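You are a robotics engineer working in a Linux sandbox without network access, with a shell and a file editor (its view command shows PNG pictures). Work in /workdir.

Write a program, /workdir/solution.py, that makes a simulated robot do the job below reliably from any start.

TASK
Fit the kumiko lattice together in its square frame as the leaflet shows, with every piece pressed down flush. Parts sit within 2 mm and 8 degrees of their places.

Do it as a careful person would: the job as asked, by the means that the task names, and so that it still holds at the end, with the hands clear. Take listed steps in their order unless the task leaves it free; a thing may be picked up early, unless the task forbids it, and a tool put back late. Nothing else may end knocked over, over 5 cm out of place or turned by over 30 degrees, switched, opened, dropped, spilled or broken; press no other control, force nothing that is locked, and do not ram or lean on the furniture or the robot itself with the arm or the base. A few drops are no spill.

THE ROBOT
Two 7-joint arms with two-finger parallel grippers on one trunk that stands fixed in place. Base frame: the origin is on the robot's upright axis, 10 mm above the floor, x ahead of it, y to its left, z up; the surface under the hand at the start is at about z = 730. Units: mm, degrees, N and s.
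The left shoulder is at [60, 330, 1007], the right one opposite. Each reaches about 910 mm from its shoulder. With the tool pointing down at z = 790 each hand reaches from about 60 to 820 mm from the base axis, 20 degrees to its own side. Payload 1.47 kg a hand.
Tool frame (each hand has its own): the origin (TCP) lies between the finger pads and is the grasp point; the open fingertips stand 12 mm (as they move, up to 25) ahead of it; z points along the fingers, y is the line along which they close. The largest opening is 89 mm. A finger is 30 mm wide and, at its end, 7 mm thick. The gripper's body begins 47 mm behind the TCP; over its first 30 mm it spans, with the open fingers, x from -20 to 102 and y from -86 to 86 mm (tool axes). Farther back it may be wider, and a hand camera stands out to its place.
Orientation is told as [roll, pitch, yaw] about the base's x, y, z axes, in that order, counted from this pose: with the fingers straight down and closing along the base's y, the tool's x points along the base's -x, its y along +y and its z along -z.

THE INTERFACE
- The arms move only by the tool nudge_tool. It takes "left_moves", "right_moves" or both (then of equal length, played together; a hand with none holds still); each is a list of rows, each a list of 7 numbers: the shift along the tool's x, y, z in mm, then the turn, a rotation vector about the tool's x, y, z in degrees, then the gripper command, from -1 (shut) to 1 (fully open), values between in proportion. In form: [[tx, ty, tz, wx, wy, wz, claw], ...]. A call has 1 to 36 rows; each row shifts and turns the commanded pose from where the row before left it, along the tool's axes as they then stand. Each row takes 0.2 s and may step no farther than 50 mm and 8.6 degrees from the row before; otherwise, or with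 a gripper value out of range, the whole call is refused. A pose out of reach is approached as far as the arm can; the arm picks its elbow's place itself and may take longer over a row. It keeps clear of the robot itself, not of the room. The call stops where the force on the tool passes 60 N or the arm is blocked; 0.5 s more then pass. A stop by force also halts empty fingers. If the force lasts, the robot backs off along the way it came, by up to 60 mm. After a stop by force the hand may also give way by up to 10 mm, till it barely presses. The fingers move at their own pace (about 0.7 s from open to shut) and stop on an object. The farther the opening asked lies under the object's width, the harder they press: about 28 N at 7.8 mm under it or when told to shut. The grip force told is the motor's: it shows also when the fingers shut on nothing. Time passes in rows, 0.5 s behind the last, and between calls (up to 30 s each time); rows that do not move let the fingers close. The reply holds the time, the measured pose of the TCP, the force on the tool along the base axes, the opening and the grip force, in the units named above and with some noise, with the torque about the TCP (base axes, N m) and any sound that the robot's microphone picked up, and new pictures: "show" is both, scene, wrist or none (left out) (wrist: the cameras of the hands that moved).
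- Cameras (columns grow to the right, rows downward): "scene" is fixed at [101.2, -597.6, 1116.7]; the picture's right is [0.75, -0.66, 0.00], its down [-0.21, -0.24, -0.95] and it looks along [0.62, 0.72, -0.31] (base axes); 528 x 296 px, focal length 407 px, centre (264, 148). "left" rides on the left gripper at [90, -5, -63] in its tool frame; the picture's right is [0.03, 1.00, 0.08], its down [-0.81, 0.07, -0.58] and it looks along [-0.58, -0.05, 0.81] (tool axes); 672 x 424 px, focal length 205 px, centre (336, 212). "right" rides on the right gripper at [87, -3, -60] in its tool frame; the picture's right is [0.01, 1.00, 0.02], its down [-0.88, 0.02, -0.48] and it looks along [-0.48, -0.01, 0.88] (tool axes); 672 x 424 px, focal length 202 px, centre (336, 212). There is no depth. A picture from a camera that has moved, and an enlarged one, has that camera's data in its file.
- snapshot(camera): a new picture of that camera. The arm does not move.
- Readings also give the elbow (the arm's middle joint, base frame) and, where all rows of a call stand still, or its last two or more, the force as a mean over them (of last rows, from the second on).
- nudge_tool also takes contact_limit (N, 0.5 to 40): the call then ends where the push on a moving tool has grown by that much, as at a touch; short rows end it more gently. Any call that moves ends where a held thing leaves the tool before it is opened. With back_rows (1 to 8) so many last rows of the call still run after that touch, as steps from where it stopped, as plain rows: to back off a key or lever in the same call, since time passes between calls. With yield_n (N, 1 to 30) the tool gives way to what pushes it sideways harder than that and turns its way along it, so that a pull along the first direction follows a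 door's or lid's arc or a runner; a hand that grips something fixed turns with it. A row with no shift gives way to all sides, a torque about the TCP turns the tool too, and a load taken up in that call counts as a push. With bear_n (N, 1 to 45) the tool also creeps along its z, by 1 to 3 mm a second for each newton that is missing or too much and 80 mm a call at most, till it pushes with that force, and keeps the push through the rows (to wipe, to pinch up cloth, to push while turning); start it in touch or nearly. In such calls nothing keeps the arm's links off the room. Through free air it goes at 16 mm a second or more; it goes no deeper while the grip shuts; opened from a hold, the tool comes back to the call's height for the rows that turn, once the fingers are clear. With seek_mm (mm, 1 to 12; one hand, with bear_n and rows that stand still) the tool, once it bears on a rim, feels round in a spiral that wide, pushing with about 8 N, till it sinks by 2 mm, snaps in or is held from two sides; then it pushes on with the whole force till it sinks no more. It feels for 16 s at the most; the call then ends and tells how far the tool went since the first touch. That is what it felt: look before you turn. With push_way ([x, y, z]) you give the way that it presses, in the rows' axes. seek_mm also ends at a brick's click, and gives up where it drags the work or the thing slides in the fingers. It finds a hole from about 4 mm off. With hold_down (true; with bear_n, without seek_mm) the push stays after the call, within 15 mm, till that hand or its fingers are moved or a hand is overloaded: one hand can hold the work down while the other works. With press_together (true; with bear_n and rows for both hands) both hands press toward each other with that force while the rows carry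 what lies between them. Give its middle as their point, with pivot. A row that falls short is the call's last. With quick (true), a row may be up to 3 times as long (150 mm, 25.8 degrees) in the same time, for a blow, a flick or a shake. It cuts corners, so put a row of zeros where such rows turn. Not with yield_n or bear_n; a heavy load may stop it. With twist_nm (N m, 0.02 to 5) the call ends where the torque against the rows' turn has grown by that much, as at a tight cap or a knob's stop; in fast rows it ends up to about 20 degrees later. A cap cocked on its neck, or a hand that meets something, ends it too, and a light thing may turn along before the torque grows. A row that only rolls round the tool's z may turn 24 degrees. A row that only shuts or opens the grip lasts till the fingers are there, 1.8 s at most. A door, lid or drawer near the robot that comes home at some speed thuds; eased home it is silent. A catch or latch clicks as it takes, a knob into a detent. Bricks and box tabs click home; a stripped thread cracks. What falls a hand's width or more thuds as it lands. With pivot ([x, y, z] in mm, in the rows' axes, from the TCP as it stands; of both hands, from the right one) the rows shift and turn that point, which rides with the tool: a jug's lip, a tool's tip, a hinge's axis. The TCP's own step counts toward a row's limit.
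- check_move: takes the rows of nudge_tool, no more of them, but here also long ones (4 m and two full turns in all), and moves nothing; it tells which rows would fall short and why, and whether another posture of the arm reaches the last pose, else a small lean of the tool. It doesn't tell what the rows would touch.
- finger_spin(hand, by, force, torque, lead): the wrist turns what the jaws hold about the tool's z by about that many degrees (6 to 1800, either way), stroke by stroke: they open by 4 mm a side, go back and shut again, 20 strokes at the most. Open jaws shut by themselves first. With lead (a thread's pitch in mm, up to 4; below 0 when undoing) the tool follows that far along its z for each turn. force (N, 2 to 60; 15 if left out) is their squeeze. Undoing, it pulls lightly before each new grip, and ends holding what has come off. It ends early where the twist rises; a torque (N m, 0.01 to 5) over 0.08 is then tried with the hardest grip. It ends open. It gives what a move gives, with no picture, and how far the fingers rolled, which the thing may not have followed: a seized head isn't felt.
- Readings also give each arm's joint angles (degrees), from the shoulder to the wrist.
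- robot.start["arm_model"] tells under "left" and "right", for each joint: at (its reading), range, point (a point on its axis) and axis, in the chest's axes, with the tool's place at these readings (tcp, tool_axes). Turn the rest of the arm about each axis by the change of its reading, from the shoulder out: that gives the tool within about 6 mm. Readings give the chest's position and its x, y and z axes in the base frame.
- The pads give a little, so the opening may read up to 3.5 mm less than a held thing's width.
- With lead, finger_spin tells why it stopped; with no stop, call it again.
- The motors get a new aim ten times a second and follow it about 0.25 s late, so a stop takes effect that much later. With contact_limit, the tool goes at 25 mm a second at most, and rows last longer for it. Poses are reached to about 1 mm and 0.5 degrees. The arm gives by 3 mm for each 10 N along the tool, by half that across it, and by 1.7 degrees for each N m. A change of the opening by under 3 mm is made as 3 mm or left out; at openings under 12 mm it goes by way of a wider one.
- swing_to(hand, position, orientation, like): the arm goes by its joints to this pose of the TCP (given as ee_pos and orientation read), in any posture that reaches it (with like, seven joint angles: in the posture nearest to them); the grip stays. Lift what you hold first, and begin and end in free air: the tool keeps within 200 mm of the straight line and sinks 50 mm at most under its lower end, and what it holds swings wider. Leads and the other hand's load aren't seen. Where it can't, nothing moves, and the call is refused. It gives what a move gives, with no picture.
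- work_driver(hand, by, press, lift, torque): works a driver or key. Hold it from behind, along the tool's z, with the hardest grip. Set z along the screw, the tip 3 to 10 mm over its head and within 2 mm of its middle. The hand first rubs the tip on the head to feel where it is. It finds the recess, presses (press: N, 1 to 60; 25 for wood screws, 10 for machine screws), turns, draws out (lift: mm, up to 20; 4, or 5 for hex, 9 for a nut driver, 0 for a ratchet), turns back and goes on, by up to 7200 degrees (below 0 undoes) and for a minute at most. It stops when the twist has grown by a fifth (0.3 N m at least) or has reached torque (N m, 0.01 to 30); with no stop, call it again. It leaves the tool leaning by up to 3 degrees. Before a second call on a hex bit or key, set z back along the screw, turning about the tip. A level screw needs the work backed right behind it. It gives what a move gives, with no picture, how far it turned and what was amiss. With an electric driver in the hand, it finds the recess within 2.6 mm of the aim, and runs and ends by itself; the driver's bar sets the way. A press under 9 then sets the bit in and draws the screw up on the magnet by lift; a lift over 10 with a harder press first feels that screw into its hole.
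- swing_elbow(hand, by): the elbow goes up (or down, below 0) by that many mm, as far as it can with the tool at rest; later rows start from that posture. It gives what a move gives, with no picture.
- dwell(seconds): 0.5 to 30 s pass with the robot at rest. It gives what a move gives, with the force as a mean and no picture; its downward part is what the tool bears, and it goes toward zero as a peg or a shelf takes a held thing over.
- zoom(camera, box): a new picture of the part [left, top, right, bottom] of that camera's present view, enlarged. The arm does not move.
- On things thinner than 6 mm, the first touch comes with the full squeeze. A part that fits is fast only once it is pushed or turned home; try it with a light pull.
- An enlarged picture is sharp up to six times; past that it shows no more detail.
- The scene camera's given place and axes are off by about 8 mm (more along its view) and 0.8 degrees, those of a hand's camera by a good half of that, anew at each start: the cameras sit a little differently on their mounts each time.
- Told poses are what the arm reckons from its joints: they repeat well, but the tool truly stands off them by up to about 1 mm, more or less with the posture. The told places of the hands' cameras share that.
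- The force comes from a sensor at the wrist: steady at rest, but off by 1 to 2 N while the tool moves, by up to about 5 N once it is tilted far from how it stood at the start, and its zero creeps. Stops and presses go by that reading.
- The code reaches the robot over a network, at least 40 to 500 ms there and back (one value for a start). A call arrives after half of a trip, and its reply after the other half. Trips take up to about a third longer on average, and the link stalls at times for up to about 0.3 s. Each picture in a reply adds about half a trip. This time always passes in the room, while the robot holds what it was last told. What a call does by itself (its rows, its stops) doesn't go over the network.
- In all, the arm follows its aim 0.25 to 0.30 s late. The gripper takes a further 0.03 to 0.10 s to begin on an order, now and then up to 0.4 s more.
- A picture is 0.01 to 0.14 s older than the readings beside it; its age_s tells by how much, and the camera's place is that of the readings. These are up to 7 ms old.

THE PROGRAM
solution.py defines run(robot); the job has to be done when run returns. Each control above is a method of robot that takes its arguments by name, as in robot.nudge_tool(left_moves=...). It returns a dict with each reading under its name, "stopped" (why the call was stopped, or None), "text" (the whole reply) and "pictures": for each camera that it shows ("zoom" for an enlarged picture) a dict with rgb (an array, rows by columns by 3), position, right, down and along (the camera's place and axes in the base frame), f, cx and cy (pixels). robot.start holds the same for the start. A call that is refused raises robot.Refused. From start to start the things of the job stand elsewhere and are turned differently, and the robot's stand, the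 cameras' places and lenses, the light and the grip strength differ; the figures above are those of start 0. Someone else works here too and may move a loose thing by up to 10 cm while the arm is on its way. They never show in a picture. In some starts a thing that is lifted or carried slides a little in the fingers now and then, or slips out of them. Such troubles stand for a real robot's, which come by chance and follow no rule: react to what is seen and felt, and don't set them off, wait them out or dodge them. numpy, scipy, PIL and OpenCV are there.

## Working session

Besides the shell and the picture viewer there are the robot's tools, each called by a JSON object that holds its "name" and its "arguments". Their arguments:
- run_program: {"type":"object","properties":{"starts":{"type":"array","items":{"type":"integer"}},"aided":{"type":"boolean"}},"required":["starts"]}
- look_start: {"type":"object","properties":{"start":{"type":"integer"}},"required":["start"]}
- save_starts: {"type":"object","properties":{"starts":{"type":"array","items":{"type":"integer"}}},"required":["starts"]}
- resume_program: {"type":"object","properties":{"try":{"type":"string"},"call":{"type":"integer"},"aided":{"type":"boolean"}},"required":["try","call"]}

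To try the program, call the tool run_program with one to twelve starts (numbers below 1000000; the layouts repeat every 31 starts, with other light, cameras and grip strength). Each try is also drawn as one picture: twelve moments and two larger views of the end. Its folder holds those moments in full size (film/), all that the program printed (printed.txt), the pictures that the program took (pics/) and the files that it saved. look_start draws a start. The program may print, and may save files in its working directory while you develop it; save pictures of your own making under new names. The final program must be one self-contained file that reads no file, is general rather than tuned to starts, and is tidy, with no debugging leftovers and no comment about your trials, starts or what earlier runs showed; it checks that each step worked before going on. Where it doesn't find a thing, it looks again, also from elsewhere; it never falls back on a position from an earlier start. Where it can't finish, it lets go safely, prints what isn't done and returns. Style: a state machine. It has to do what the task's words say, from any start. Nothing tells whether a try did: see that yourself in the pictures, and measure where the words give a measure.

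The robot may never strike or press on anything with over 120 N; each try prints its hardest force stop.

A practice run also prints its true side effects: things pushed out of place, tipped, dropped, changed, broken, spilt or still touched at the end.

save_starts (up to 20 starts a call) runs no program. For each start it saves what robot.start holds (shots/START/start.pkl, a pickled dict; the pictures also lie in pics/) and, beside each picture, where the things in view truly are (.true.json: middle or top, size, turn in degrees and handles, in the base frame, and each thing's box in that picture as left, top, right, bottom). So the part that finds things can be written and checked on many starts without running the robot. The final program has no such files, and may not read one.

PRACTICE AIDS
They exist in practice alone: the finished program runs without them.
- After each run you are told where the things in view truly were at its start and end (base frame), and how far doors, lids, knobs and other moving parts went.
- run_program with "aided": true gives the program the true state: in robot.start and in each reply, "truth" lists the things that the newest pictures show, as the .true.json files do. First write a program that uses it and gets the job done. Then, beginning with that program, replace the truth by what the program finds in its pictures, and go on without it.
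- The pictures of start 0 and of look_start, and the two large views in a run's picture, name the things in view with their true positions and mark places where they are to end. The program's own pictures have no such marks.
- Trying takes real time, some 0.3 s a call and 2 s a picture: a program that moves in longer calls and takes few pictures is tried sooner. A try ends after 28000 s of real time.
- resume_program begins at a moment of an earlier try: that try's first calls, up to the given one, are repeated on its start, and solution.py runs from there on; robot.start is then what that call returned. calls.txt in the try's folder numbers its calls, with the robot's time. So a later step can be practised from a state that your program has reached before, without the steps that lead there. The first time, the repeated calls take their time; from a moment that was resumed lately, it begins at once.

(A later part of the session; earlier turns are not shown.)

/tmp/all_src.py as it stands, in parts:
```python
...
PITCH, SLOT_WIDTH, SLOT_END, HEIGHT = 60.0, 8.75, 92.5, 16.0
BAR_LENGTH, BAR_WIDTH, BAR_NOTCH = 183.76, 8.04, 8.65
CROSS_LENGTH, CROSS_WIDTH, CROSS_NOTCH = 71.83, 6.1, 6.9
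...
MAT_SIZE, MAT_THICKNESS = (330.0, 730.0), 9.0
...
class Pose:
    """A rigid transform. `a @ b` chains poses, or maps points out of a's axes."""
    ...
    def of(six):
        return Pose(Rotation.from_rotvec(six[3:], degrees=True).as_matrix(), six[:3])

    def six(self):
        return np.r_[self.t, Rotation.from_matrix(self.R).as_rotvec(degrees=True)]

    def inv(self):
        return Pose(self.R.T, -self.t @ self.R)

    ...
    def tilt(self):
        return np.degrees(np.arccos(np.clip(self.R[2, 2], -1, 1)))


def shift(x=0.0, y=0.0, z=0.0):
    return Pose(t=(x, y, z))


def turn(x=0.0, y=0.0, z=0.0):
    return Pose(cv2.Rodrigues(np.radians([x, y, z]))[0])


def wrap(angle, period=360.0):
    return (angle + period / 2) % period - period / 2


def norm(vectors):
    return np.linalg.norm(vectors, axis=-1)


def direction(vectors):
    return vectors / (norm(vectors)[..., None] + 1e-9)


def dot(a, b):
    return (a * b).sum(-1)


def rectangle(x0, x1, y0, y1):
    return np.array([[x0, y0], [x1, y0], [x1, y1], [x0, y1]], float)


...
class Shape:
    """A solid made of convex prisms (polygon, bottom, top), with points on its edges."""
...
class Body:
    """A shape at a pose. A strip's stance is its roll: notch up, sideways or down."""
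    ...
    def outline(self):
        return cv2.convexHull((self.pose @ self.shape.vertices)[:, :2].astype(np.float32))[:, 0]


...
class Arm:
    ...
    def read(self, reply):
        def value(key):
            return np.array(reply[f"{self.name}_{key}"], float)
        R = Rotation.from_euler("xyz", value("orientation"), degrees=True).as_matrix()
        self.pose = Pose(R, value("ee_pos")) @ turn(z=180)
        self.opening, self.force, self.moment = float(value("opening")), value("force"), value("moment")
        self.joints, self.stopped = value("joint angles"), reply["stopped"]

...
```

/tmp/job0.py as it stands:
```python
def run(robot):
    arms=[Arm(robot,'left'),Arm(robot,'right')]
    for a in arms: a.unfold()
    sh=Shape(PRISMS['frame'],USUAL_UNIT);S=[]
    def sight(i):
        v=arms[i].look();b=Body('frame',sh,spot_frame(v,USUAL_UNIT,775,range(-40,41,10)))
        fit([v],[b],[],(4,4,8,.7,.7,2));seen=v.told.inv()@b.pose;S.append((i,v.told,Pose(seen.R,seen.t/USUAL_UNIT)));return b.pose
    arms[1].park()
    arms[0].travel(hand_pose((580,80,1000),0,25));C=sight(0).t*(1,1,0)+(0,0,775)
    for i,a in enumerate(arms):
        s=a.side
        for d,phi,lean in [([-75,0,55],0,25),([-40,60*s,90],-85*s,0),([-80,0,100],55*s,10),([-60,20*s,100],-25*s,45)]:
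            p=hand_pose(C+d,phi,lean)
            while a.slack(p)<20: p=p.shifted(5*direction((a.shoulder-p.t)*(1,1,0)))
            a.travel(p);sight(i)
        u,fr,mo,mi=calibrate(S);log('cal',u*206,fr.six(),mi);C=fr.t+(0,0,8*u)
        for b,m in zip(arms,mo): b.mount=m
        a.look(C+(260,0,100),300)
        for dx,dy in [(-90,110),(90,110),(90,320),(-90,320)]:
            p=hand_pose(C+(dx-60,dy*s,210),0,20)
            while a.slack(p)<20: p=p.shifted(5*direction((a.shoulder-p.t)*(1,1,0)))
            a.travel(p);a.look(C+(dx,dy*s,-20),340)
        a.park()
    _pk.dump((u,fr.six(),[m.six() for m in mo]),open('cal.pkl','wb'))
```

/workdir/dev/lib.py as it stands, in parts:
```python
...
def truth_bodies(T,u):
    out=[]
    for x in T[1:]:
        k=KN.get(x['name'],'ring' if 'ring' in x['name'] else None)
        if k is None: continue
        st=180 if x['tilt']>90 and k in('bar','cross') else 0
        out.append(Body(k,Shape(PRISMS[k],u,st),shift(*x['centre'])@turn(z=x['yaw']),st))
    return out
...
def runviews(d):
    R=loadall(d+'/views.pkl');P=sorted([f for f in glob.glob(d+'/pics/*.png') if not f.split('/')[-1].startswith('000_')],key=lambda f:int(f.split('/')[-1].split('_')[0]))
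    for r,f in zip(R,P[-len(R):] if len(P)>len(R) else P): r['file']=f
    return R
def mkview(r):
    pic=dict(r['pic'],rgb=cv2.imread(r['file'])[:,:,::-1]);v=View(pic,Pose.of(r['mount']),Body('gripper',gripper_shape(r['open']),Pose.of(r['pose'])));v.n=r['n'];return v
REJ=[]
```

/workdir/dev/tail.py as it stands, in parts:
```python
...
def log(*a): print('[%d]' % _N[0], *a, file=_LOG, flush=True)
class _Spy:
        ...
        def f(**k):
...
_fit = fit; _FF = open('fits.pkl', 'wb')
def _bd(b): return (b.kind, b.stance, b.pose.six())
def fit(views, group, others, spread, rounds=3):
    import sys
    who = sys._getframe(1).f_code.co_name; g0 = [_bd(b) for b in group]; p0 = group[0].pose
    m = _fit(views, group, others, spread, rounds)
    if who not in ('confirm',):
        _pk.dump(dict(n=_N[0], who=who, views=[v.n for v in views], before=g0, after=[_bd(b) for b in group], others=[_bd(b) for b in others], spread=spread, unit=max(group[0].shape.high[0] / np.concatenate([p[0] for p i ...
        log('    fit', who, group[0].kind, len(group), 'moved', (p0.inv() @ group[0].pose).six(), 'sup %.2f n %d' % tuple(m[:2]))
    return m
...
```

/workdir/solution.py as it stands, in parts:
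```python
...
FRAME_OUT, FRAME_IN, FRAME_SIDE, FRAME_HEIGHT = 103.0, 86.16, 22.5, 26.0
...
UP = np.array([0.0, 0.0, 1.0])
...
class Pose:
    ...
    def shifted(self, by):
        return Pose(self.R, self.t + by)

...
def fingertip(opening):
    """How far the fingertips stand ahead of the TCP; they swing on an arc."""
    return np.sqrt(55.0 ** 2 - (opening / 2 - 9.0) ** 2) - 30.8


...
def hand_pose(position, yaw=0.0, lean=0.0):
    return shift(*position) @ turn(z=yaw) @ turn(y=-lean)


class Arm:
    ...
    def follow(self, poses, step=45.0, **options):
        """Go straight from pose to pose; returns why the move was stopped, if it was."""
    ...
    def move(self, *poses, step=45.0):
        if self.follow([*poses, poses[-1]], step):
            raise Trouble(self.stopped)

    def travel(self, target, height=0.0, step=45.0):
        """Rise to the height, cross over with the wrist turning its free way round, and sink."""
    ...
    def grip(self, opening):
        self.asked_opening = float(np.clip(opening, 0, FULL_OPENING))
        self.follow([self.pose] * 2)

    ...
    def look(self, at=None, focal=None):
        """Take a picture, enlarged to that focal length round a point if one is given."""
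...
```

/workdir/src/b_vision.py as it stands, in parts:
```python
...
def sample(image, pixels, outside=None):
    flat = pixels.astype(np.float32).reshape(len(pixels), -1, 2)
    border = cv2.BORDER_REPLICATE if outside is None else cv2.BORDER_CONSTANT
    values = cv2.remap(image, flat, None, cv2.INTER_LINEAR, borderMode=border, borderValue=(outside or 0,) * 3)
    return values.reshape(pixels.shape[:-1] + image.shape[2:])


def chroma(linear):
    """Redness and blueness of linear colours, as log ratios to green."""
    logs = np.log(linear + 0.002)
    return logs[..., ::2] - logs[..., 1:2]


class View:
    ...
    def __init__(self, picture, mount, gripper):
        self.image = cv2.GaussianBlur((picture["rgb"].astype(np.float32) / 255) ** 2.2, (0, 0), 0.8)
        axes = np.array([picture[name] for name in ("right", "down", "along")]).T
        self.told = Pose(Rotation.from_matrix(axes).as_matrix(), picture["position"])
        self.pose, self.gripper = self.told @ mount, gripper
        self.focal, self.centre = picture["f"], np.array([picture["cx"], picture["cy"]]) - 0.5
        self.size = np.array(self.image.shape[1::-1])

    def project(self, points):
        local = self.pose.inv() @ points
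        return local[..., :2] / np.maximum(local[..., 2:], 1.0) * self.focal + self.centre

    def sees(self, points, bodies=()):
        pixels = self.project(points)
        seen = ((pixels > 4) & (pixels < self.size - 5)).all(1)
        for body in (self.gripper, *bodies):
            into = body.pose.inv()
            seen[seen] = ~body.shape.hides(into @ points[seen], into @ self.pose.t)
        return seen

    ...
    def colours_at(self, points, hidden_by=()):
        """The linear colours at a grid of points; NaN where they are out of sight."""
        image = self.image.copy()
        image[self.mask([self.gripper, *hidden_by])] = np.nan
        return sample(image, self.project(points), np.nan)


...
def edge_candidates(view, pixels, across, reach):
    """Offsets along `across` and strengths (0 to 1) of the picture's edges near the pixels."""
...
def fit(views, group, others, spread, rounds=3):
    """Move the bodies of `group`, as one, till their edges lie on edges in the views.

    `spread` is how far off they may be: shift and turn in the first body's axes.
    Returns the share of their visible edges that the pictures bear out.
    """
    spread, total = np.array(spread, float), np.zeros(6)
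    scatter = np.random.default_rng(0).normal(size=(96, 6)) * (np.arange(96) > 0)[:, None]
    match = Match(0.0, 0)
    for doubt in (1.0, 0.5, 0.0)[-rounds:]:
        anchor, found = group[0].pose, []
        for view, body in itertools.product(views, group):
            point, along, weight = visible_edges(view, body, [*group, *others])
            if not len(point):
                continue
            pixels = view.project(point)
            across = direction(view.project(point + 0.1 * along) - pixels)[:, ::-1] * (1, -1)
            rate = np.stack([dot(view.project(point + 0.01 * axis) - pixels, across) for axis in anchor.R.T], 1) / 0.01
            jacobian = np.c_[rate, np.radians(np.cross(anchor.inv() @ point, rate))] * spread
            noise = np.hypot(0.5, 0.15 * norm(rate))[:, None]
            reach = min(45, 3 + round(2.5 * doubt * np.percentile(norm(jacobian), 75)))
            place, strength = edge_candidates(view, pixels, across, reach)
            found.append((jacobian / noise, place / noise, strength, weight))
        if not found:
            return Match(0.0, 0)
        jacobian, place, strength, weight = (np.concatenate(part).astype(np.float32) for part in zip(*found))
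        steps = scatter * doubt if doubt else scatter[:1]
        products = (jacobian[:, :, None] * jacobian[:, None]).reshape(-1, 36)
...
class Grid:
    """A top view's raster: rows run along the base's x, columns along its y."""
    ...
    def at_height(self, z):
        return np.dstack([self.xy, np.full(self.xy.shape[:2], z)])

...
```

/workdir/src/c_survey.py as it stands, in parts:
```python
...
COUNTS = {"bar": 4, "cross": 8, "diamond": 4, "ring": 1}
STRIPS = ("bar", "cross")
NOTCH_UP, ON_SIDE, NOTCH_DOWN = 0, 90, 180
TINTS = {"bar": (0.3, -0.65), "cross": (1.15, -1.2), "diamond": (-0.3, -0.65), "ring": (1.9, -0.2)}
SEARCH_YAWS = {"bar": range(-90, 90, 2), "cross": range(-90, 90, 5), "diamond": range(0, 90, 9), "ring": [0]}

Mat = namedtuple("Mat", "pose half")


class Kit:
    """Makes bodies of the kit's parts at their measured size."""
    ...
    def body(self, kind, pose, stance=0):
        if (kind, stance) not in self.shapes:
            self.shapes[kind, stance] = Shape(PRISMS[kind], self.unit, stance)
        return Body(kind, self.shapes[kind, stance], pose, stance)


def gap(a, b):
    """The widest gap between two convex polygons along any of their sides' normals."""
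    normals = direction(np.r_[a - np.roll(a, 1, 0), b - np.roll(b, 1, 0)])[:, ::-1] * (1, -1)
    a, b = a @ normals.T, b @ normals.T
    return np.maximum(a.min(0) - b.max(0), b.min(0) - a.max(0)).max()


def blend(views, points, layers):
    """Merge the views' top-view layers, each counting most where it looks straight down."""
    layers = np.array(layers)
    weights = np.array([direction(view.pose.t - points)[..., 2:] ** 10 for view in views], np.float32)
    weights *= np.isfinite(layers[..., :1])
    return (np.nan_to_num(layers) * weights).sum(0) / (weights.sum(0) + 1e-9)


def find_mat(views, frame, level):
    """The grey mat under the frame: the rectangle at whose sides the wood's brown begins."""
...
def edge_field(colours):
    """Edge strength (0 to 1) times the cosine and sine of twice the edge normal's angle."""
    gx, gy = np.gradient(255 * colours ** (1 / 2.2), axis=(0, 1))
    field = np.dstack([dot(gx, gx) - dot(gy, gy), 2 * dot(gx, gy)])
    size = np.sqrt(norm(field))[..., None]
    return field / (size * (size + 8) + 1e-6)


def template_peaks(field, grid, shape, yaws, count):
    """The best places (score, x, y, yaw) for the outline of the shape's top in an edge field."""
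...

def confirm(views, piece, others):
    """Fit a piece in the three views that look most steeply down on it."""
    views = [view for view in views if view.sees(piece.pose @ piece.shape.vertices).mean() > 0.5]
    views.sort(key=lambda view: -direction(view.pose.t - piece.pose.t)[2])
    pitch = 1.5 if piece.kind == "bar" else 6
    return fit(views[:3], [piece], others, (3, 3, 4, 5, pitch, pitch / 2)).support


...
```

View /workdir/view/a.png

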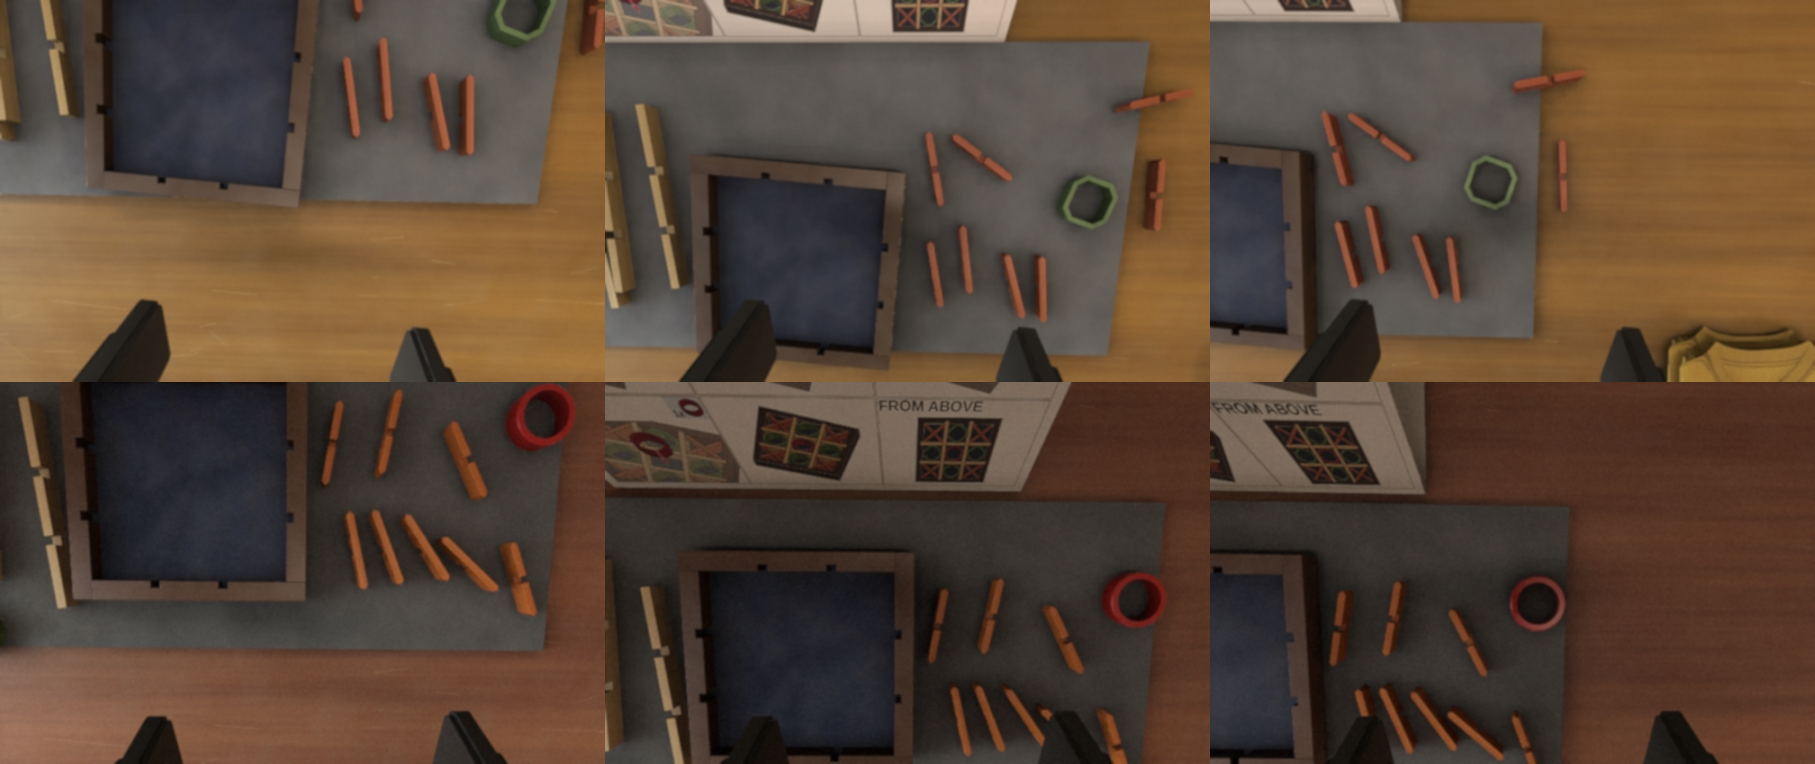

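```bash
cd /workdir; python3 - <<'E'
s=open('src/b_vision.py').read()
s=s.replace("def fit(views, group, others, spread, rounds=3):","def fit(views, group, others, spread, rounds=3, slop=0.15):")
s=s.replace("np.hypot(0.5, 0.15 * norm(rate))","np.hypot(0.5, slop * norm(rate))")
s=s.replace("""in the first body's axes.
""","""in the first body's axes.
    `slop` is by how many mm the views may disagree with each other.
""")
open('src/b_vision.py','w').write(s)
s=open('dev/tail.py').read()
s=s.replace("def fit(views, group, others, spread, rounds=3):","def fit(views, group, others, spread, *a, **k):").replace("_fit(views, group, others, spread, rounds)","_fit(views, group, others, spread, *a, **k)")
open('dev/tail.py','w').write(s)
s=open('src/c_survey.py').read()
s=s[:s.index('def confirm(')]
s=s.replace('''Mat = namedtuple("Mat", "pose half")
''','''
class Mat:
    """The mat under the kit: the pose of the middle of its top, and its half sizes."""

    def __init__(self, pose, half):
        self.pose, self.half = pose, half

    def beyond(self, points):
        """How far the points lie outside the mat's sides; negative over the mat."""
        return (abs(self.pose.inv() @ points)[..., :2] - self.half).max(-1)
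''')
s+='''def notch_shows(views, piece, others):
    """Whether notches cut across the top of a standing strip."""
    middles, width = ((-PITCH / 2, PITCH / 2), BAR_NOTCH) if piece.kind == "bar" else ((0,), CROSS_NOTCH)
    unit = piece.shape.high[2] / (HEIGHT / 2)
    points = piece.pose @ [(unit * (x + side * width / 2), 0, piece.shape.high[2]) for x in middles for side in (-1, 1)]
    strengths = [0.0]
    for view in views:
        seen = points[view.sees(points, others)]
        if len(seen):
            pixels = view.project(seen)
            along = direction(view.project(seen + piece.pose.R[:, 0]) - pixels)
            strengths.extend(edge_candidates(view, pixels, along, 2)[1][:, 0])
    NS.append(np.mean(strengths))
    return np.mean(strengths) > 0.25


def confirm(views, kit, piece, others, level):
    """Fit a guessed piece in the views that look most steeply down on it: (support, piece)."""
    views = [view for view in views if view.sees(piece.pose @ piece.shape.vertices, others).mean() > 0.4]
    views = sorted(views, key=lambda view: -direction(view.pose.t - piece.pose.t)[2])[:4]
    swing = np.degrees(2.5 / piece.shape.high[0])
    spread = (3, 3, 0.3, 0.2, 0.05 * swing, swing) if level else (3, 3, 3, 5, 1.5 * swing, swing)
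    if piece.stance == ON_SIDE:
        twins = [piece, kit.body(piece.kind, piece.pose @ turn(z=180), ON_SIDE)]
        return max(((fit(views, [twin], others, spread, slop=0.8).support, twin) for twin in twins), key=lambda f: f[0])
    if piece.kind in STRIPS:
        fit(views, [piece], others, spread, slop=0.8)
        piece = kit.body(piece.kind, piece.pose, NOTCH_UP if notch_shows(views, piece, others) else NOTCH_DOWN)
        piece.ns = NS[-1]
    return fit(views, [piece], others, spread, 2 if piece.kind in STRIPS else 3, slop=0.8).support, piece


def find_pieces(views, kit, mat, known):
    """The loose pieces in the views, as many as the kit has besides the known bodies."""
    grid = Grid(mat.pose.t[:2] - (380, 600), mat.pose.t[:2] + (270, 600), 1.5)
    missing = {kind: count - sum(body.kind == kind for body in known) for kind, count in COUNTS.items()}
    on_mat = mat.pose @ Grid(-mat.half, mat.half, 6.0).at_height(0)
    greys = [chroma(view.colours_at(on_mat, known)).reshape(-1, 2) for view in views]
    greys = [np.nanmedian(np.r_[grey, np.zeros((50, 2))], 0) for grey in greys]
    guesses = []
    for ground, stance in itertools.product((0, -MAT_THICKNESS / 2, -MAT_THICKNESS), (NOTCH_DOWN, ON_SIDE)):
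        kinds = [kind for kind in (STRIPS if stance == ON_SIDE else COUNTS) if missing[kind]]
        points = grid.at_height(mat.pose.t[2] + ground + kit.unit * (7 if stance == ON_SIDE else HEIGHT))
        colours = [view.colours_at(points, known) for view in views]
        field = cv2.GaussianBlur(blend(views, points, [edge_field(c) for c in colours]), (0, 0), 0.7)
        tint = blend(views, points, [chroma(c) - grey for c, grey in zip(colours, greys)])
        beyond = mat.beyond(points)
        zone = beyond < 30 if ground == 0 else beyond > -5 if ground == -MAT_THICKNESS else abs(beyond - 20) < 70
        for kind in kinds:
            shape = kit.body(kind, None, stance).shape
            alike = np.exp(-norm((tint - TINTS[kind]) / (0.8, 1.2)) ** 2).astype(np.float32)
            alike = cv2.dilate(alike, np.ones((5, 5)))
            for _, x, y, yaw in template_peaks(field * (alike * zone)[..., None], grid, shape, SEARCH_YAWS[kind], missing[kind] + 3):
                pose = shift(x, y, mat.pose.t[2] + ground + shape.high[2]) @ turn(z=yaw)
                rim = pose @ shape.edges[:, 0]
                likeness = sample(alike, ((rim[None, :, :2] - grid.low) / grid.step)[..., ::-1]).mean()
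                middle, nearest = mat.beyond(pose.t), mat.beyond(rim).min()
                rests = middle < 5 if ground == 0 else nearest > -5 if ground == -MAT_THICKNESS else nearest < 3 < middle + 8
                if likeness > 0.3 and rests and _ > 0.1:
                    piece = kit.body(kind, pose, stance if kind in STRIPS else 0)
                    support, piece = confirm(views, kit, piece, known, ground != -MAT_THICKNESS / 2)
                    guesses.append((support, likeness, piece, _))
    pieces = []
    for support, likeness, piece, _ in sorted(guesses, key=lambda guess: -guess[0] * guess[1] ** 0.3):
        crowded = any(gap(piece.outline(), other.outline()) < -2 for other in pieces)
        piece.info = support, likeness, _
        if support > 0.25 and missing[piece.kind] and not crowded:
            missing[piece.kind] -= 1
            pieces.append(piece)
        elif not crowded: REJ.append(piece)
    return pieces
'''
s=s.replace('"cross": (1.15, -1.2)','"cross": (1.2, -1.0)').replace('"ring": (1.9, -0.2)','"ring": (1.8, -0.2)')
open('src/c_survey.py','w').write(s)
E
cd dev; echo "NS=[]" >> lib.py; cat > u5.py <<'E'
from lib import *
for s in map(int,sys.argv[1:]):
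    d=f'/workdir/runs/010_start{s}';u,fr,mo=pickle.load(open(d+'/cal.pkl','rb'));fr=Pose.of(fr)
    V=[mkview(r) for r in runviews(d) if r['zoom']];V=V[1:5]+V[6:]
    kit=Kit(u);F=kit.body('frame',fr);t=time.time();mat=find_mat(V,F,fr.t[2]-18*u);t1=time.time()
    REJ.clear();P=find_pieces(V,kit,mat,[F])
    print(s,'%.0fs'%(time.time()-t1),len(P),'min',*[(p.kind,np.round(p.info,2)) for p in P[-1:]],'rej',*[(p.kind,p.stance,np.round(p.info,2)) for p in REJ[:2]])
    T=truth_bodies(json.load(open(f'/workdir/shots/{s%31}/pics/000_scene.true.json'))['things'],u);E=[];D={0:[],180:[]}
    for b in T:
        p=min([p for p in P if p.kind==b.kind],key=lambda p:norm(p.pose.t-b.pose.t));e=np.r_[p.pose.t-b.pose.t,wrap(p.pose.yaw()-b.pose.yaw(),90)];E.append(e)
        if abs(e).max()>2.5 or p.stance!=b.stance: print('    BAD',b.kind,b.pose.t,e,p.stance,p.info,p.pose.tilt())
        if b.kind in STRIPS: D[b.stance].append(getattr(p,'ns',-1))
    tint={}
    for p in P:
        v=max(V,key=lambda v:direction(v.pose.t-p.pose.t)[2]);e=p.shape.edges;k=e[:,0,2]>p.shape.high[2]-.3
        n=np.where(abs(e[k,2,2:])>.5,e[k,3],e[k,2]);c=chroma(sample(v.image,v.project(p.pose@(e[k,0]-2.5*n))))
        g=np.nanmedian(chroma(v.colours_at(mat.pose@Grid(-mat.half,mat.half,6.).at_height(0),[F])).reshape(-1,2),0)
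        tint.setdefault(p.kind,[]).append(np.median(c,0)-g)
    print('    err',abs(np.array(E)).max(0).round(1),'ns %.2f %.2f'%(min(D[0]),max(D[180])),*[k[0]+str(np.median(tint[k],0).round(1)) for k in COUNTS if k in tint])
    pickle.dump((mat.pose.six(),mat.half,[(p.kind,p.stance,p.pose.six()) for p in P]),open(d+'/found.pkl','wb'))
E
python3 u5.py 124 125 126 127 128 129 > /tmp/o1 2>&1 & python3 u5.py 130 131 132 133 134 135 > /tmp/o2 2>&1; wait; cat /tmp/o1 /tmp/o2 | sed 's/array//g'
```

```text
124 41s 17 min ('cross', ([0.56, 0.98, 0.67])) rej ('bar', 180, ([0.63, 0.84, 0.52])) ('bar', 180, ([0.6 , 0.85, 0.48]))
    err [1.2 0.9 1.2 0.8] ns 0.67 0.00 b[ 0.2 -0.4] c[ 1.3 -1. ] d[-0.4 -0.9] r[ 2.3 -0.9]
125 42s 17 min ('cross', ([0.61, 0.87, 0.53])) rej ('bar', 0, ([0.71, 0.97, 0.72])) ('bar', 180, ([0.67, 1.  , 0.62]))
    BAD bar [654. 164. 753.] [-14.76  32.98  -0.36  -2.95] 0 (0.7882577776908875, np.float32(0.963961), np.float32(0.6653696)) 0.041156878469004565
    err [14.8 33.   0.5  3. ] ns 0.73 0.00 b[ 0.2 -0.6] c[ 0.8 -1.4] d[-0.4 -1. ] r[ 2.2 -0.5]
126 37s 17 min ('cross', ([0.57, 0.99, 0.74])) rej ('bar', 180, ([0.6 , 0.97, 0.65])) ('bar', 180, ([0.59, 0.97, 0.64]))
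    err [0.9 1.  0.3 1.1] ns 0.67 0.00 b[ 0.3 -0.7] c[ 1.3 -0.9] d[-0.4 -1. ] r[ 1.7 -0.5]
127 36s 17 min ('cross', ([0.48, 0.89, 0.54])) rej ('bar', 180, ([0.49, 0.81, 0.44])) ('bar', 180, ([0.44, 0.96, 0.45]))
    BAD cross [ 842. -371.  764.] [ 1.61 -0.63 -3.33 -1.43] 0 (0.47211503982543945, np.float32(0.9716744), np.float32(0.41456497)) 7.937543803539575
    err [1.6 1.2 3.3 1.4] ns 0.32 0.00 b[ 0.3 -0.6] c[ 1.1 -0.6] d[-0.4 -0.7] r[2.3 0. ]
128 41s 17 min ('cross', ([0.64, 0.91, 0.62])) rej ('bar', 180, ([0.58, 0.97, 0.44])) ('bar', 180, ([0.56, 0.98, 0.44]))
    err [0.8 1.1 1.1 0.7] ns 0.72 0.00 b[ 0.2 -0.3] c[ 1.  -1.1] d[-0.4 -0.8] r[ 3.  -0.8]
129 40s 17 min ('cross', ([0.55, 0.94, 0.67])) rej ('bar', 90, ([0.6 , 0.98, 0.48])) ('bar', 90, ([0.57, 0.98, 0.47]))
    err [0.6 0.8 0.9 0.8] ns 0.66 0.00 b[ 0.2 -0.5] c[ 1.4 -0.7] d[-0.4 -1. ] r[3.1 0.7]
130 42s 17 min ('cross', ([0.59, 0.95, 0.7 ])) rej ('bar', 180, ([0.57, 0.87, 0.38])) ('bar', 180, ([0.59, 0.79, 0.34]))
    err [0.8 2.  1.  0.6] ns 0.66 0.00 b[ 0.3 -0.5] c[ 1.1 -1.4] d[-0.4 -0.9] r[ 2.5 -0.7]
131 40s 17 min ('diamond', ([0.59, 0.99, 0.67])) rej ('bar', 180, ([0.58, 0.84, 0.41])) ('bar', 180, ([0.58, 0.8 , 0.39]))
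    err [0.9 1.  0.7 0.5] ns 0.75 0.00 b[ 0.3 -0.7] c[ 1.1 -1.5] d[-0.5 -0.9] r[2.2 0.1]
132 36s 17 min ('cross', ([0.61, 0.97, 0.67])) rej ('bar', 0, ([0.68, 0.98, 0.71])) ('bar', 180, ([0.67, 0.91, 0.63]))
    BAD bar [675. 172. 751.] [ 6.06 34.57 -0.26  1.04] 180 (0.7512300610542297, np.float32(0.97213334), np.float32(0.79996455)) 0.0380504116526609
    err [ 6.1 34.6  0.9  1.3] ns 0.00 0.00 b[ 0.1 -0.5] c[ 1.2 -1.3] d[-0.4 -0.8] r[3.2 0.5]
133 39s 17 min ('cross', ([0.59, 0.99, 0.75])) rej ('bar', 180, ([0.6 , 0.81, 0.46])) ('bar', 180, ([0.6 , 0.8 , 0.44]))
    err [0.8 0.8 0.9 0.8] ns 0.70 0.00 b[ 0.2 -0.7] c[ 1.3 -1.2] d[-0.4 -0.9] r[ 2.3 -0.4]
134 41s 17 min ('cross', ([0.58, 0.99, 0.65])) rej ('bar', 180, ([0.74, 0.88, 0.6 ])) ('bar', 180, ([0.72, 0.86, 0.55]))
    err [0.9 0.8 1.  0.9] ns 0.75 0.00 b[ 0.2 -0.5] c[ 1.4 -0.9] d[-0.5 -1.1] r[2.9 0.3]
135 41s 17 min ('cross', ([0.45, 0.99, 0.56])) rej ('bar', 180, ([0.69, 0.84, 0.49])) ('bar', 180, ([0.67, 0.84, 0.48]))
    err [1.4 0.8 1.1 0.7] ns 0.64 0.00 b[ 0.3 -0.5] c[ 1.  -0.9] d[-0.5 -1.1] r[ 1.4 -0. ]
```

```bash
cd /workdir; python3 - <<'E'
import re
s=open('src/c_survey.py').read()
s=re.sub(r'TINTS = .*\n','''# Weights of redness, blueness and lightness against the mat, and an offset, that tell a kind's colour.
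COLOURS = {"bar": (0, -1.9, 0.7, -0.6), "cross": (1.8, 0, 0, -0.6),
           "diamond": (-3.0, -1.3, 0, -0.5), "ring": (1.3, 0.4, 0, -0.6)}
''',s)
s=s.replace('''def notch_shows(''','''def likeness(colours, grey, kind):
    """How much (0 to 1) the linear colours look like that kind of piece."""
    tint = np.concatenate([chroma(colours) - chroma(grey), np.log((colours[..., 1:2] + 0.002) / grey[1])], -1)
    return (tint @ COLOURS[kind][:3] + COLOURS[kind][3]).clip(0, 1)


def colour_share(views, piece, others):
    """The share of the piece's visible faces that show its colour."""
    point, _, a, b = piece.shape.edges.transpose(1, 0, 2)
    square = abs(dot(a, b)) < 0.1
    points = piece.pose @ np.r_[(point + 0.3 * a - 2.3 * b)[square], (point + 0.3 * b - 2.3 * a)[square]]
    shares = [0.0]
    for view in views:
        seen = points[view.sees(points, [piece, *others])]
        if len(seen):
            shares.extend(likeness(sample(view.image, view.project(seen)), view.grey, piece.kind))
    return np.mean(shares)


def notch_shows(''')
s=s.replace('''.max(-1)
''','''.max(-1)

    def balance(self, view, bodies):
        """Give the view the mat's colour in it, as the grey that other colours are judged by."""
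        colours = view.colours_at(self.pose @ Grid(-self.half, self.half, 6.0).at_height(0), bodies)
        colours = colours[np.isfinite(colours[..., 0])]
        if len(colours) > 100:
            view.grey = np.median(colours, 0)
        return view
''',1)
s=s.replace("np.mean(strengths) > 0.25","np.mean(strengths) > 0.15")
a=s.index('    on_mat = mat.pose');b=s.index('    guesses = []')
s=s[:a]+s[b:]
s=s.replace('''        tint = blend(views, points, [chroma(c) - grey for c, grey in zip(colours, greys)])
''','')
s=s.replace('''            alike = np.exp(-norm((tint - TINTS[kind]) / (0.8, 1.2)) ** 2).astype(np.float32)
            alike = cv2.dilate(alike, np.ones((5, 5)))
''','''            alike = blend(views, points, [likeness(c, view.grey, kind)[..., None] for c, view in zip(colours, views)])
            alike = cv2.dilate(alike.astype(np.float32), np.ones((7, 7)))
''')
s=s.replace('''                likeness = sample(alike, ((rim[None, :, :2] - grid.low) / grid.step)[..., ::-1]).mean()
''','').replace("if likeness > 0.3 and rests and _ > 0.1:","if rests and _ > 0.12:").replace("guesses.append((support, likeness, piece, _))","guesses.append((support, colour_share(views, piece, known), piece, _))")
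s=s.replace("for support, likeness, piece, _ in","for support, share, piece, _ in").replace("piece.info = support, likeness, _","piece.info = support, share, _").replace("guess[1] ** 0.3","guess[1]")
open('src/c_survey.py','w').write(s)
s=open('src/b_vision.py').read()
s=s.replace('''        self.size = np.array(self.image.shape[1::-1])
''','''        self.size, self.grey = np.array(self.image.shape[1::-1]), np.full(3, 0.5 * self.image.mean())
''')
open('src/b_vision.py','w').write(s)
E
cd dev; sed -i 's/    REJ.clear();/    [mat.balance(v,[F]) for v in V];REJ.clear();/; s/,\*\[k\[0\]+str.*$/,"share",*["%s %.2f"%(k[0],min([p.info[1] for p in P if p.kind==k]+[9])) for k in COUNTS])/' u5.py
python3 u5.py 124 125 126 127 128 129 > /tmp/o1 2>&1 & python3 u5.py 130 131 132 133 134 135 > /tmp/o2 2>&1; wait; cat /tmp/o1 /tmp/o2 | sed 's/array//g'
```

```text
124 43s 17 min ('diamond', ([0.68, 0.41, 0.56])) rej ('bar', 90, ([0.38, 0.69, 0.22])) ('bar', 180, ([0.38, 0.69, 0.27]))
    err [1.2 0.9 1.2 0.8] ns 0.67 0.00 share b 0.64 c 0.94 d 0.41 r 0.91
125 42s 17 min ('cross', ([0.7 , 0.61, 0.53])) rej ('bar', 90, ([0.45, 0.98, 0.27])) ('bar', 90, ([0.37, 0.97, 0.23]))
    err [0.9 1.5 0.6 0.6] ns 0.73 0.00 share b 0.66 c 0.61 d 0.89 r 0.92
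126 42s 17 min ('cross', ([0.57, 0.96, 0.75])) rej ('bar', 180, ([0.45, 0.77, 0.55])) ('bar', 90, ([0.38, 0.76, 0.33]))
    err [0.9 1.  0.3 0.8] ns 0.67 0.00 share b 0.88 c 0.96 d 0.92 r 0.97
127 40s 17 min ('cross', ([0.49, 0.82, 0.63])) rej ('bar', 180, ([0.45, 1.  , 0.57])) ('bar', 180, ([0.44, 0.99, 0.45]))
    BAD cross [ 842. -371.  764.] [ 1.51 -0.63 -2.92 -1.33] 0 (0.4806877076625824, np.float64(0.930190886712972), np.float32(0.3096217)) 8.227252070759116
    err [1.5 1.2 2.9 1.3] ns 0.32 0.00 share b 0.70 c 0.82 d 0.82 r 0.98
128 43s 17 min ('cross', ([0.64, 0.9 , 0.7 ])) rej ('bar', 90, ([0.42, 0.67, 0.23])) ('bar', 90, ([0.41, 0.62, 0.23]))
    err [0.8 1.1 1.1 0.7] ns 0.72 0.00 share b 0.76 c 0.90 d 0.91 r 0.99
129 41s 17 min ('cross', ([0.55, 0.96, 0.71])) rej ('bar', 180, ([0.44, 0.56, 0.43])) ('bar', 180, ([0.43, 0.55, 0.42]))
    err [0.6 0.8 0.9 0.8] ns 0.66 0.00 share b 0.74 c 0.96 d 0.94 r 0.99
130 44s 17 min ('bar', ([0.7 , 0.64, 0.77])) rej ('cross', 180, ([0.41, 0.73, 0.38])) ('bar', 180, ([0.47, 0.64, 0.41]))
    err [0.8 2.  1.  0.6] ns 0.66 0.00 share b 0.64 c 0.91 d 0.90 r 0.98
131 42s 17 min ('bar', ([0.69, 0.7 , 0.83])) rej ('bar', 180, ([0.48, 0.99, 0.45])) ('bar', 90, ([0.38, 0.76, 0.25]))
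    err [0.9 1.  0.7 0.5] ns 0.75 0.00 share b 0.70 c 0.87 d 0.90 r 0.88
132 41s 17 min ('diamond', ([0.69, 0.77, 0.44])) rej ('bar', 180, ([0.42, 0.6 , 0.38])) ('bar', 180, ([0.42, 0.6 , 0.43]))
    err [1.3 1.2 0.9 1.3] ns 0.72 0.00 share b 0.86 c 0.94 d 0.77 r 0.99
133 44s 17 min ('ring', ([0.75, 0.74, 0.42])) rej ('bar', 180, ([0.52, 0.65, 0.43])) ('bar', 180, ([0.58, 0.54, 0.32]))
    err [0.8 0.8 0.9 1.6] ns 0.70 0.00 share b 0.84 c 0.96 d 0.88 r 0.74
134 43s 17 min ('bar', ([0.79, 0.58, 0.68])) rej ('cross', 180, ([0.43, 0.6 , 0.43])) ('bar', 180, ([0.54, 0.45, 0.37]))
    err [0.9 0.8 1.  1.5] ns 0.75 0.00 share b 0.58 c 0.95 d 0.86 r 0.99
135 42s 17 min ('cross', ([0.45, 0.94, 0.56])) rej ('bar', 180, ([0.47, 0.95, 0.28])) ('bar', 90, ([0.39, 0.74, 0.24]))
    err [1.4 0.8 1.1 0.7] ns 0.64 0.00 share b 0.70 c 0.90 d 0.94 r 0.93
```

```bash
cd /workdir/dev; cat > u7.py <<'E'
from lib import *
for s in range(124,136):
    d=f'/workdir/runs/010_start{s}';u,fr,mo=pickle.load(open(d+'/cal.pkl','rb'));fr=Pose.of(fr)
    mp,half,_=pickle.load(open(d+'/found.pkl','rb'));mp=Pose.of(mp)
    R=[r for r in runviews(d) if r['zoom']];V=[mkview(R[i]) for i in (0,5,2,7)]
    G=Grid((10,-180),(200,180),2).at_height(0);best=(-9,)
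    for v in V[:2]: v.g=np.log(v.image.mean(2)+.01);v.g=cv2.GaussianBlur(v.g,(0,0),2)
    for dx in range(-24,25,3):
        for a in range(10,41,2):
            P=mp@shift(half[0]+dx,0,-9)@turn(y=a-90)
            A,B=[sample(v.g,v.project(P@G),np.nan) for v in V[:2]];k=np.isfinite(A+B)
            c=np.corrcoef(A[k],B[k])[0,1]
            if c>best[0]: best=(c,dx,a,P)
    P=best[3];res=[]
    for w in range(195,235,4):
        b=Body('l',Shape([(rectangle(0,300,-w,w),-2,0)]),P);m=fit(V,[b],[],(4,10,2,.5,1,.5),slop=.8);res.append((m.support,w,(mp.inv()@b.pose)))
    r=max(res,key=lambda r:r[0]);print(s,'%.2f'%best[0],best[1:3],'%.2f'%r[0],r[1],r[2].t-(half[0],0,0),'%.1f %.1f'%(90-r[2].tilt(),r[2].yaw()),half)
E
python3 u7.py
```

```text
124 0.99 (3, 34) 0.88 211 [ 6.25 -0.56 -2.55] 31.3 -0.3 [159. 369.]
125 0.99 (9, 24) 0.72 203 [11.63 -7.37 -4.21] 25.0 -0.3 [168. 369.]
126 0.99 (9, 22) 0.76 203 [ 9.94 -8.75 -3.44] 22.1 -0.1 [168. 354.]
127 1.00 (24, 26) 0.55 215 [ 18.73   3.35 -14.41] 26.7 -0.1 [168.  352.5]
128 0.99 (-6, 26) 0.82 203 [-1.2   3.99 -1.  ] 26.8 0.3 [166.5 352.5]
129 1.00 (24, 32) 0.76 211 [17.94 12.81 -2.89] 31.7 -0.3 [162. 375.]
130 1.00 (9, 28) 0.78 199 [ 2.26  2.22 -1.4 ] 27.7 0.4 [163.5 373.5]
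131 0.99 (-21, 34) 0.26 195 [-23.36   2.93 -12.36] 33.8 0.6 [163.5 355.5]
132 0.99 (9, 28) 0.87 211 [ 11.29 -13.57  -3.85] 29.7 -0.1 [168. 369.]
133 1.00 (-21, 34) 0.32 195 [-17.31   1.92  -6.02] 33.3 -0.0 [166.5 361.5]
134 0.99 (6, 28) 0.89 211 [ 11.1  -16.2   -4.54] 30.1 0.8 [165. 366.]
135 0.99 (6, 28) 0.80 211 [  9.05 -14.34  -3.98] 30.0 -0.4 [169.5 376.5]
```

```bash
cd /workdir; python3 - <<'E'
s=open('/tmp/job0.py').read()
s=s[:s.index("        a.look(C+(260")].replace("enumerate(arms):","enumerate(arms[:1]):")
s+='''
    def tru(*idx):
        r=robot.snapshot(camera='scene')
        for i in idx:
            x=r['truth'][i];log('      TRUE',i,x['name'],x['centre'],x['yaw'],x['tilt'],x['foot_top_z'])
        return r['truth']
    T=fr@shift(z=8*u)
    for w in (0,12,55):
        a.grip(w);a.travel(T@shift(-95*u,0,fingertip(w)+5),T.t[2]+50)
        a.follow([a.pose.shifted(-10*UP)],1,contact_limit=2);log('RES tip',w,a.opening,(T.inv()@a.pose).t[2],fingertip(w))
        a.move(a.pose.shifted(15*UP))
    a.grip(0)
    for depth in (3,7,10,13,17):
        a.travel(T@shift(0,FRAME_IN*u-20,fingertip(0)-depth),T.t[2]+40 if depth==3 else 0)
        a.follow([a.pose@shift(y=18)],1,contact_limit=2);log('RES side',depth,(T.inv()@a.pose).t-(0,FRAME_IN*u,fingertip(0)),a.opening)
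        a.move(a.pose@shift(y=-10))
    for depth in (3,10,17):
        a.travel(T@shift(-FRAME_IN*u+22,0,fingertip(0)-depth))
        a.follow([a.pose@shift(-15)],1,contact_limit=2);log('RES edge',depth,(T.inv()@a.pose).t-(-FRAME_IN*u,0,fingertip(0)))
        a.move(a.pose@shift(7))
    a.travel(T@shift(-FRAME_IN*u+16,0,fingertip(0)-10))
    for i in range(5): a.move(a.pose@shift(-1.2));log('RES push',a.force)
    a.move(a.pose@shift(10))
    t=tru(0,4);b=t[4]
    a.travel(hand_pose([*b['centre'][:2],b['foot_top_z'][1]+29],wrap(b['yaw'],180)),T.t[2]+60)
    a.follow([a.pose.shifted(-10*UP)],1,contact_limit=2);a.move(a.pose.shifted(-1.2*UP));log('RES drag',a.pose.t,a.force)
    a.move(a.pose@shift(-30),step=3);log('RES drag',a.pose.t,a.force);tru(4)
    a.move(a.pose@shift(y=15),step=2);log('RES drag',a.pose.t,a.force);tru(4)
    a.move(a.pose.shifted(50*UP));tru(4)
'''
open('/tmp/job1.py','w').write(s)
E
cat src/[a-d]_*.py /tmp/job1.py dev/tail.py > solution.py
```

```text
(no output)
```

{"name": "run_program", "arguments": {"starts": [1], "aided": true}}

```text
start 1: the program ran to its end; ended at 147 s after 67 calls; force stops 0; side effects: none; picture: runs/011_start1/film.png
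truly, at the start (base frame, mm): lattice frame middle [662.0, -1.0, 758.0], turned -98.0 degrees; long bar middle [654.0, 164.0, 753.0], turned 4.0 degrees; long bar middle [640.0, 196.0, 753.0], turned 1.0 degrees; long bar middle [678.0, 223.0, 753.0], turned 179.0 degrees; long bar middle [655.0, 265.0, 753.0], turned 176.0 degrees; cross piece middle [713.0, -152.0, 753.0], turned 162.0 degrees; cross piece middle [761.0, -185.0, 753.0], turned -173.0 degrees; cross piece middle [724.0, -232.0, 753.0], turned 161.0 degrees; cross piece middle [705.0, -305.0, 753.0], turned 83.0 degrees; cross piece middle [580.0, -148.0, 753.0], turned -4.0 degrees; cross piece middle [605.0, -190.0, 753.0], turned -8.0 degrees; cross piece middle [583.0, -215.0, 753.0], turned 5.0 degrees; cross piece middle [580.0, -281.0, 753.0], turned -7.0 degrees; green diamond middle [462.0, 152.0, 749.0], turned -88.0 degrees; green diamond middle [617.0, 359.0, 753.0], turned -157.0 degrees; green diamond middle [711.0, 334.0, 753.0], turned 100.0 degrees
truly, at the end (base frame, mm): lattice frame middle [661.0, -1.0, 758.0], turned -98.0 degrees; long bar middle [653.0, 164.0, 753.0], turned 4.0 degrees; long bar middle [640.0, 197.0, 753.0], turned 1.0 degrees; long bar middle [678.0, 224.0, 753.0], turned 179.0 degrees; long bar middle [656.0, 279.0, 748.0], turned 176.0 degrees; cross piece middle [713.0, -152.0, 753.0], turned 162.0 degrees; cross piece middle [761.0, -185.0, 753.0], turned -173.0 degrees; cross piece middle [724.0, -232.0, 753.0], turned 161.0 degrees; cross piece middle [705.0, -305.0, 753.0], turned 83.0 degrees; cross piece middle [579.0, -148.0, 753.0], turned -4.0 degrees; cross piece middle [605.0, -190.0, 753.0], turned -8.0 degrees; cross piece middle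 [583.0, -215.0, 753.0], turned 5.0 degrees; cross piece middle [580.0, -281.0, 753.0], turned -7.0 degrees; green diamond middle [462.0, 152.0, 749.0], turned -88.0 degrees; green diamond middle [617.0, 359.0, 753.0], turned -157.0 degrees; green diamond middle [711.0, 334.0, 753.0], turned 100.0 degrees
```

```bash
cd /workdir; grep -h "RES\|TRUE\|cal " runs/011_start1/log.txt
```

```text
[13] cal 239.87031252625277 [662.4   -0.7  763.65   0.     0.    -7.74] [0.25 0.21 0.09 0.08 0.12]
[16] RES tip 0 0.0 24.832670037815774 23.458639865002144
[20] RES tip 12 12.0 25.632670037815842 24.118120870983926
[24] RES tip 55 55.2 22.53267003781582 20.995270054320596
[28] RES side 3 [ 0.28 -7.35 -2.43] 0.0
[31] RES side 7 [-0.13 -7.3  -6.43] 0.0
[34] RES side 10 [ -0.14 -13.96  -9.93] 0.0
[37] RES side 13 [  0.06 -13.93 -12.43] 0.0
[40] RES side 17 [ -0.45 -13.9  -16.83] 0.0
[43] RES edge 3 [15.56 -0.03 -2.83]
[46] RES edge 10 [15.36 -0.05 -9.23]
[49] RES edge 17 [ 15.43  -0.55 -16.73]
[52] RES push [ 0.7  0.3 -0.5]
[53] RES push [ 2.9  0.  -1. ]
[54] RES push [ 5.  -1.4 -0.3]
[55] RES push [ 6.9 -1.8 -0.1]
[56] RES push [ 7.1 -1.7 -0.3]
[58]       TRUE 0 lattice frame [661.0, -1.0, 758.0] -98.0 0 [743.0, 773.0]
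[58]       TRUE 4 long bar [655.0, 265.0, 753.0] 176.0 180 [743.0, 762.0]
[61] RES drag [655.1 265.  786.3] [-0.8  0.1  2. ]
[62] RES drag [626.1 267.2 786.2] [ 1.1 -0.2  2.9]
[63]       TRUE 4 long bar [655.0, 265.0, 752.0] 176.0 180 [743.0, 762.0]
[64] RES drag [626.4 282.7 786.2] [0.4 1.4 3.1]
[65]       TRUE 4 long bar [655.0, 272.0, 752.0] 176.0 135 [742.0, 762.0]
[67]       TRUE 4 long bar [656.0, 279.0, 748.0] 176.0 90 [743.0, 753.0]
```

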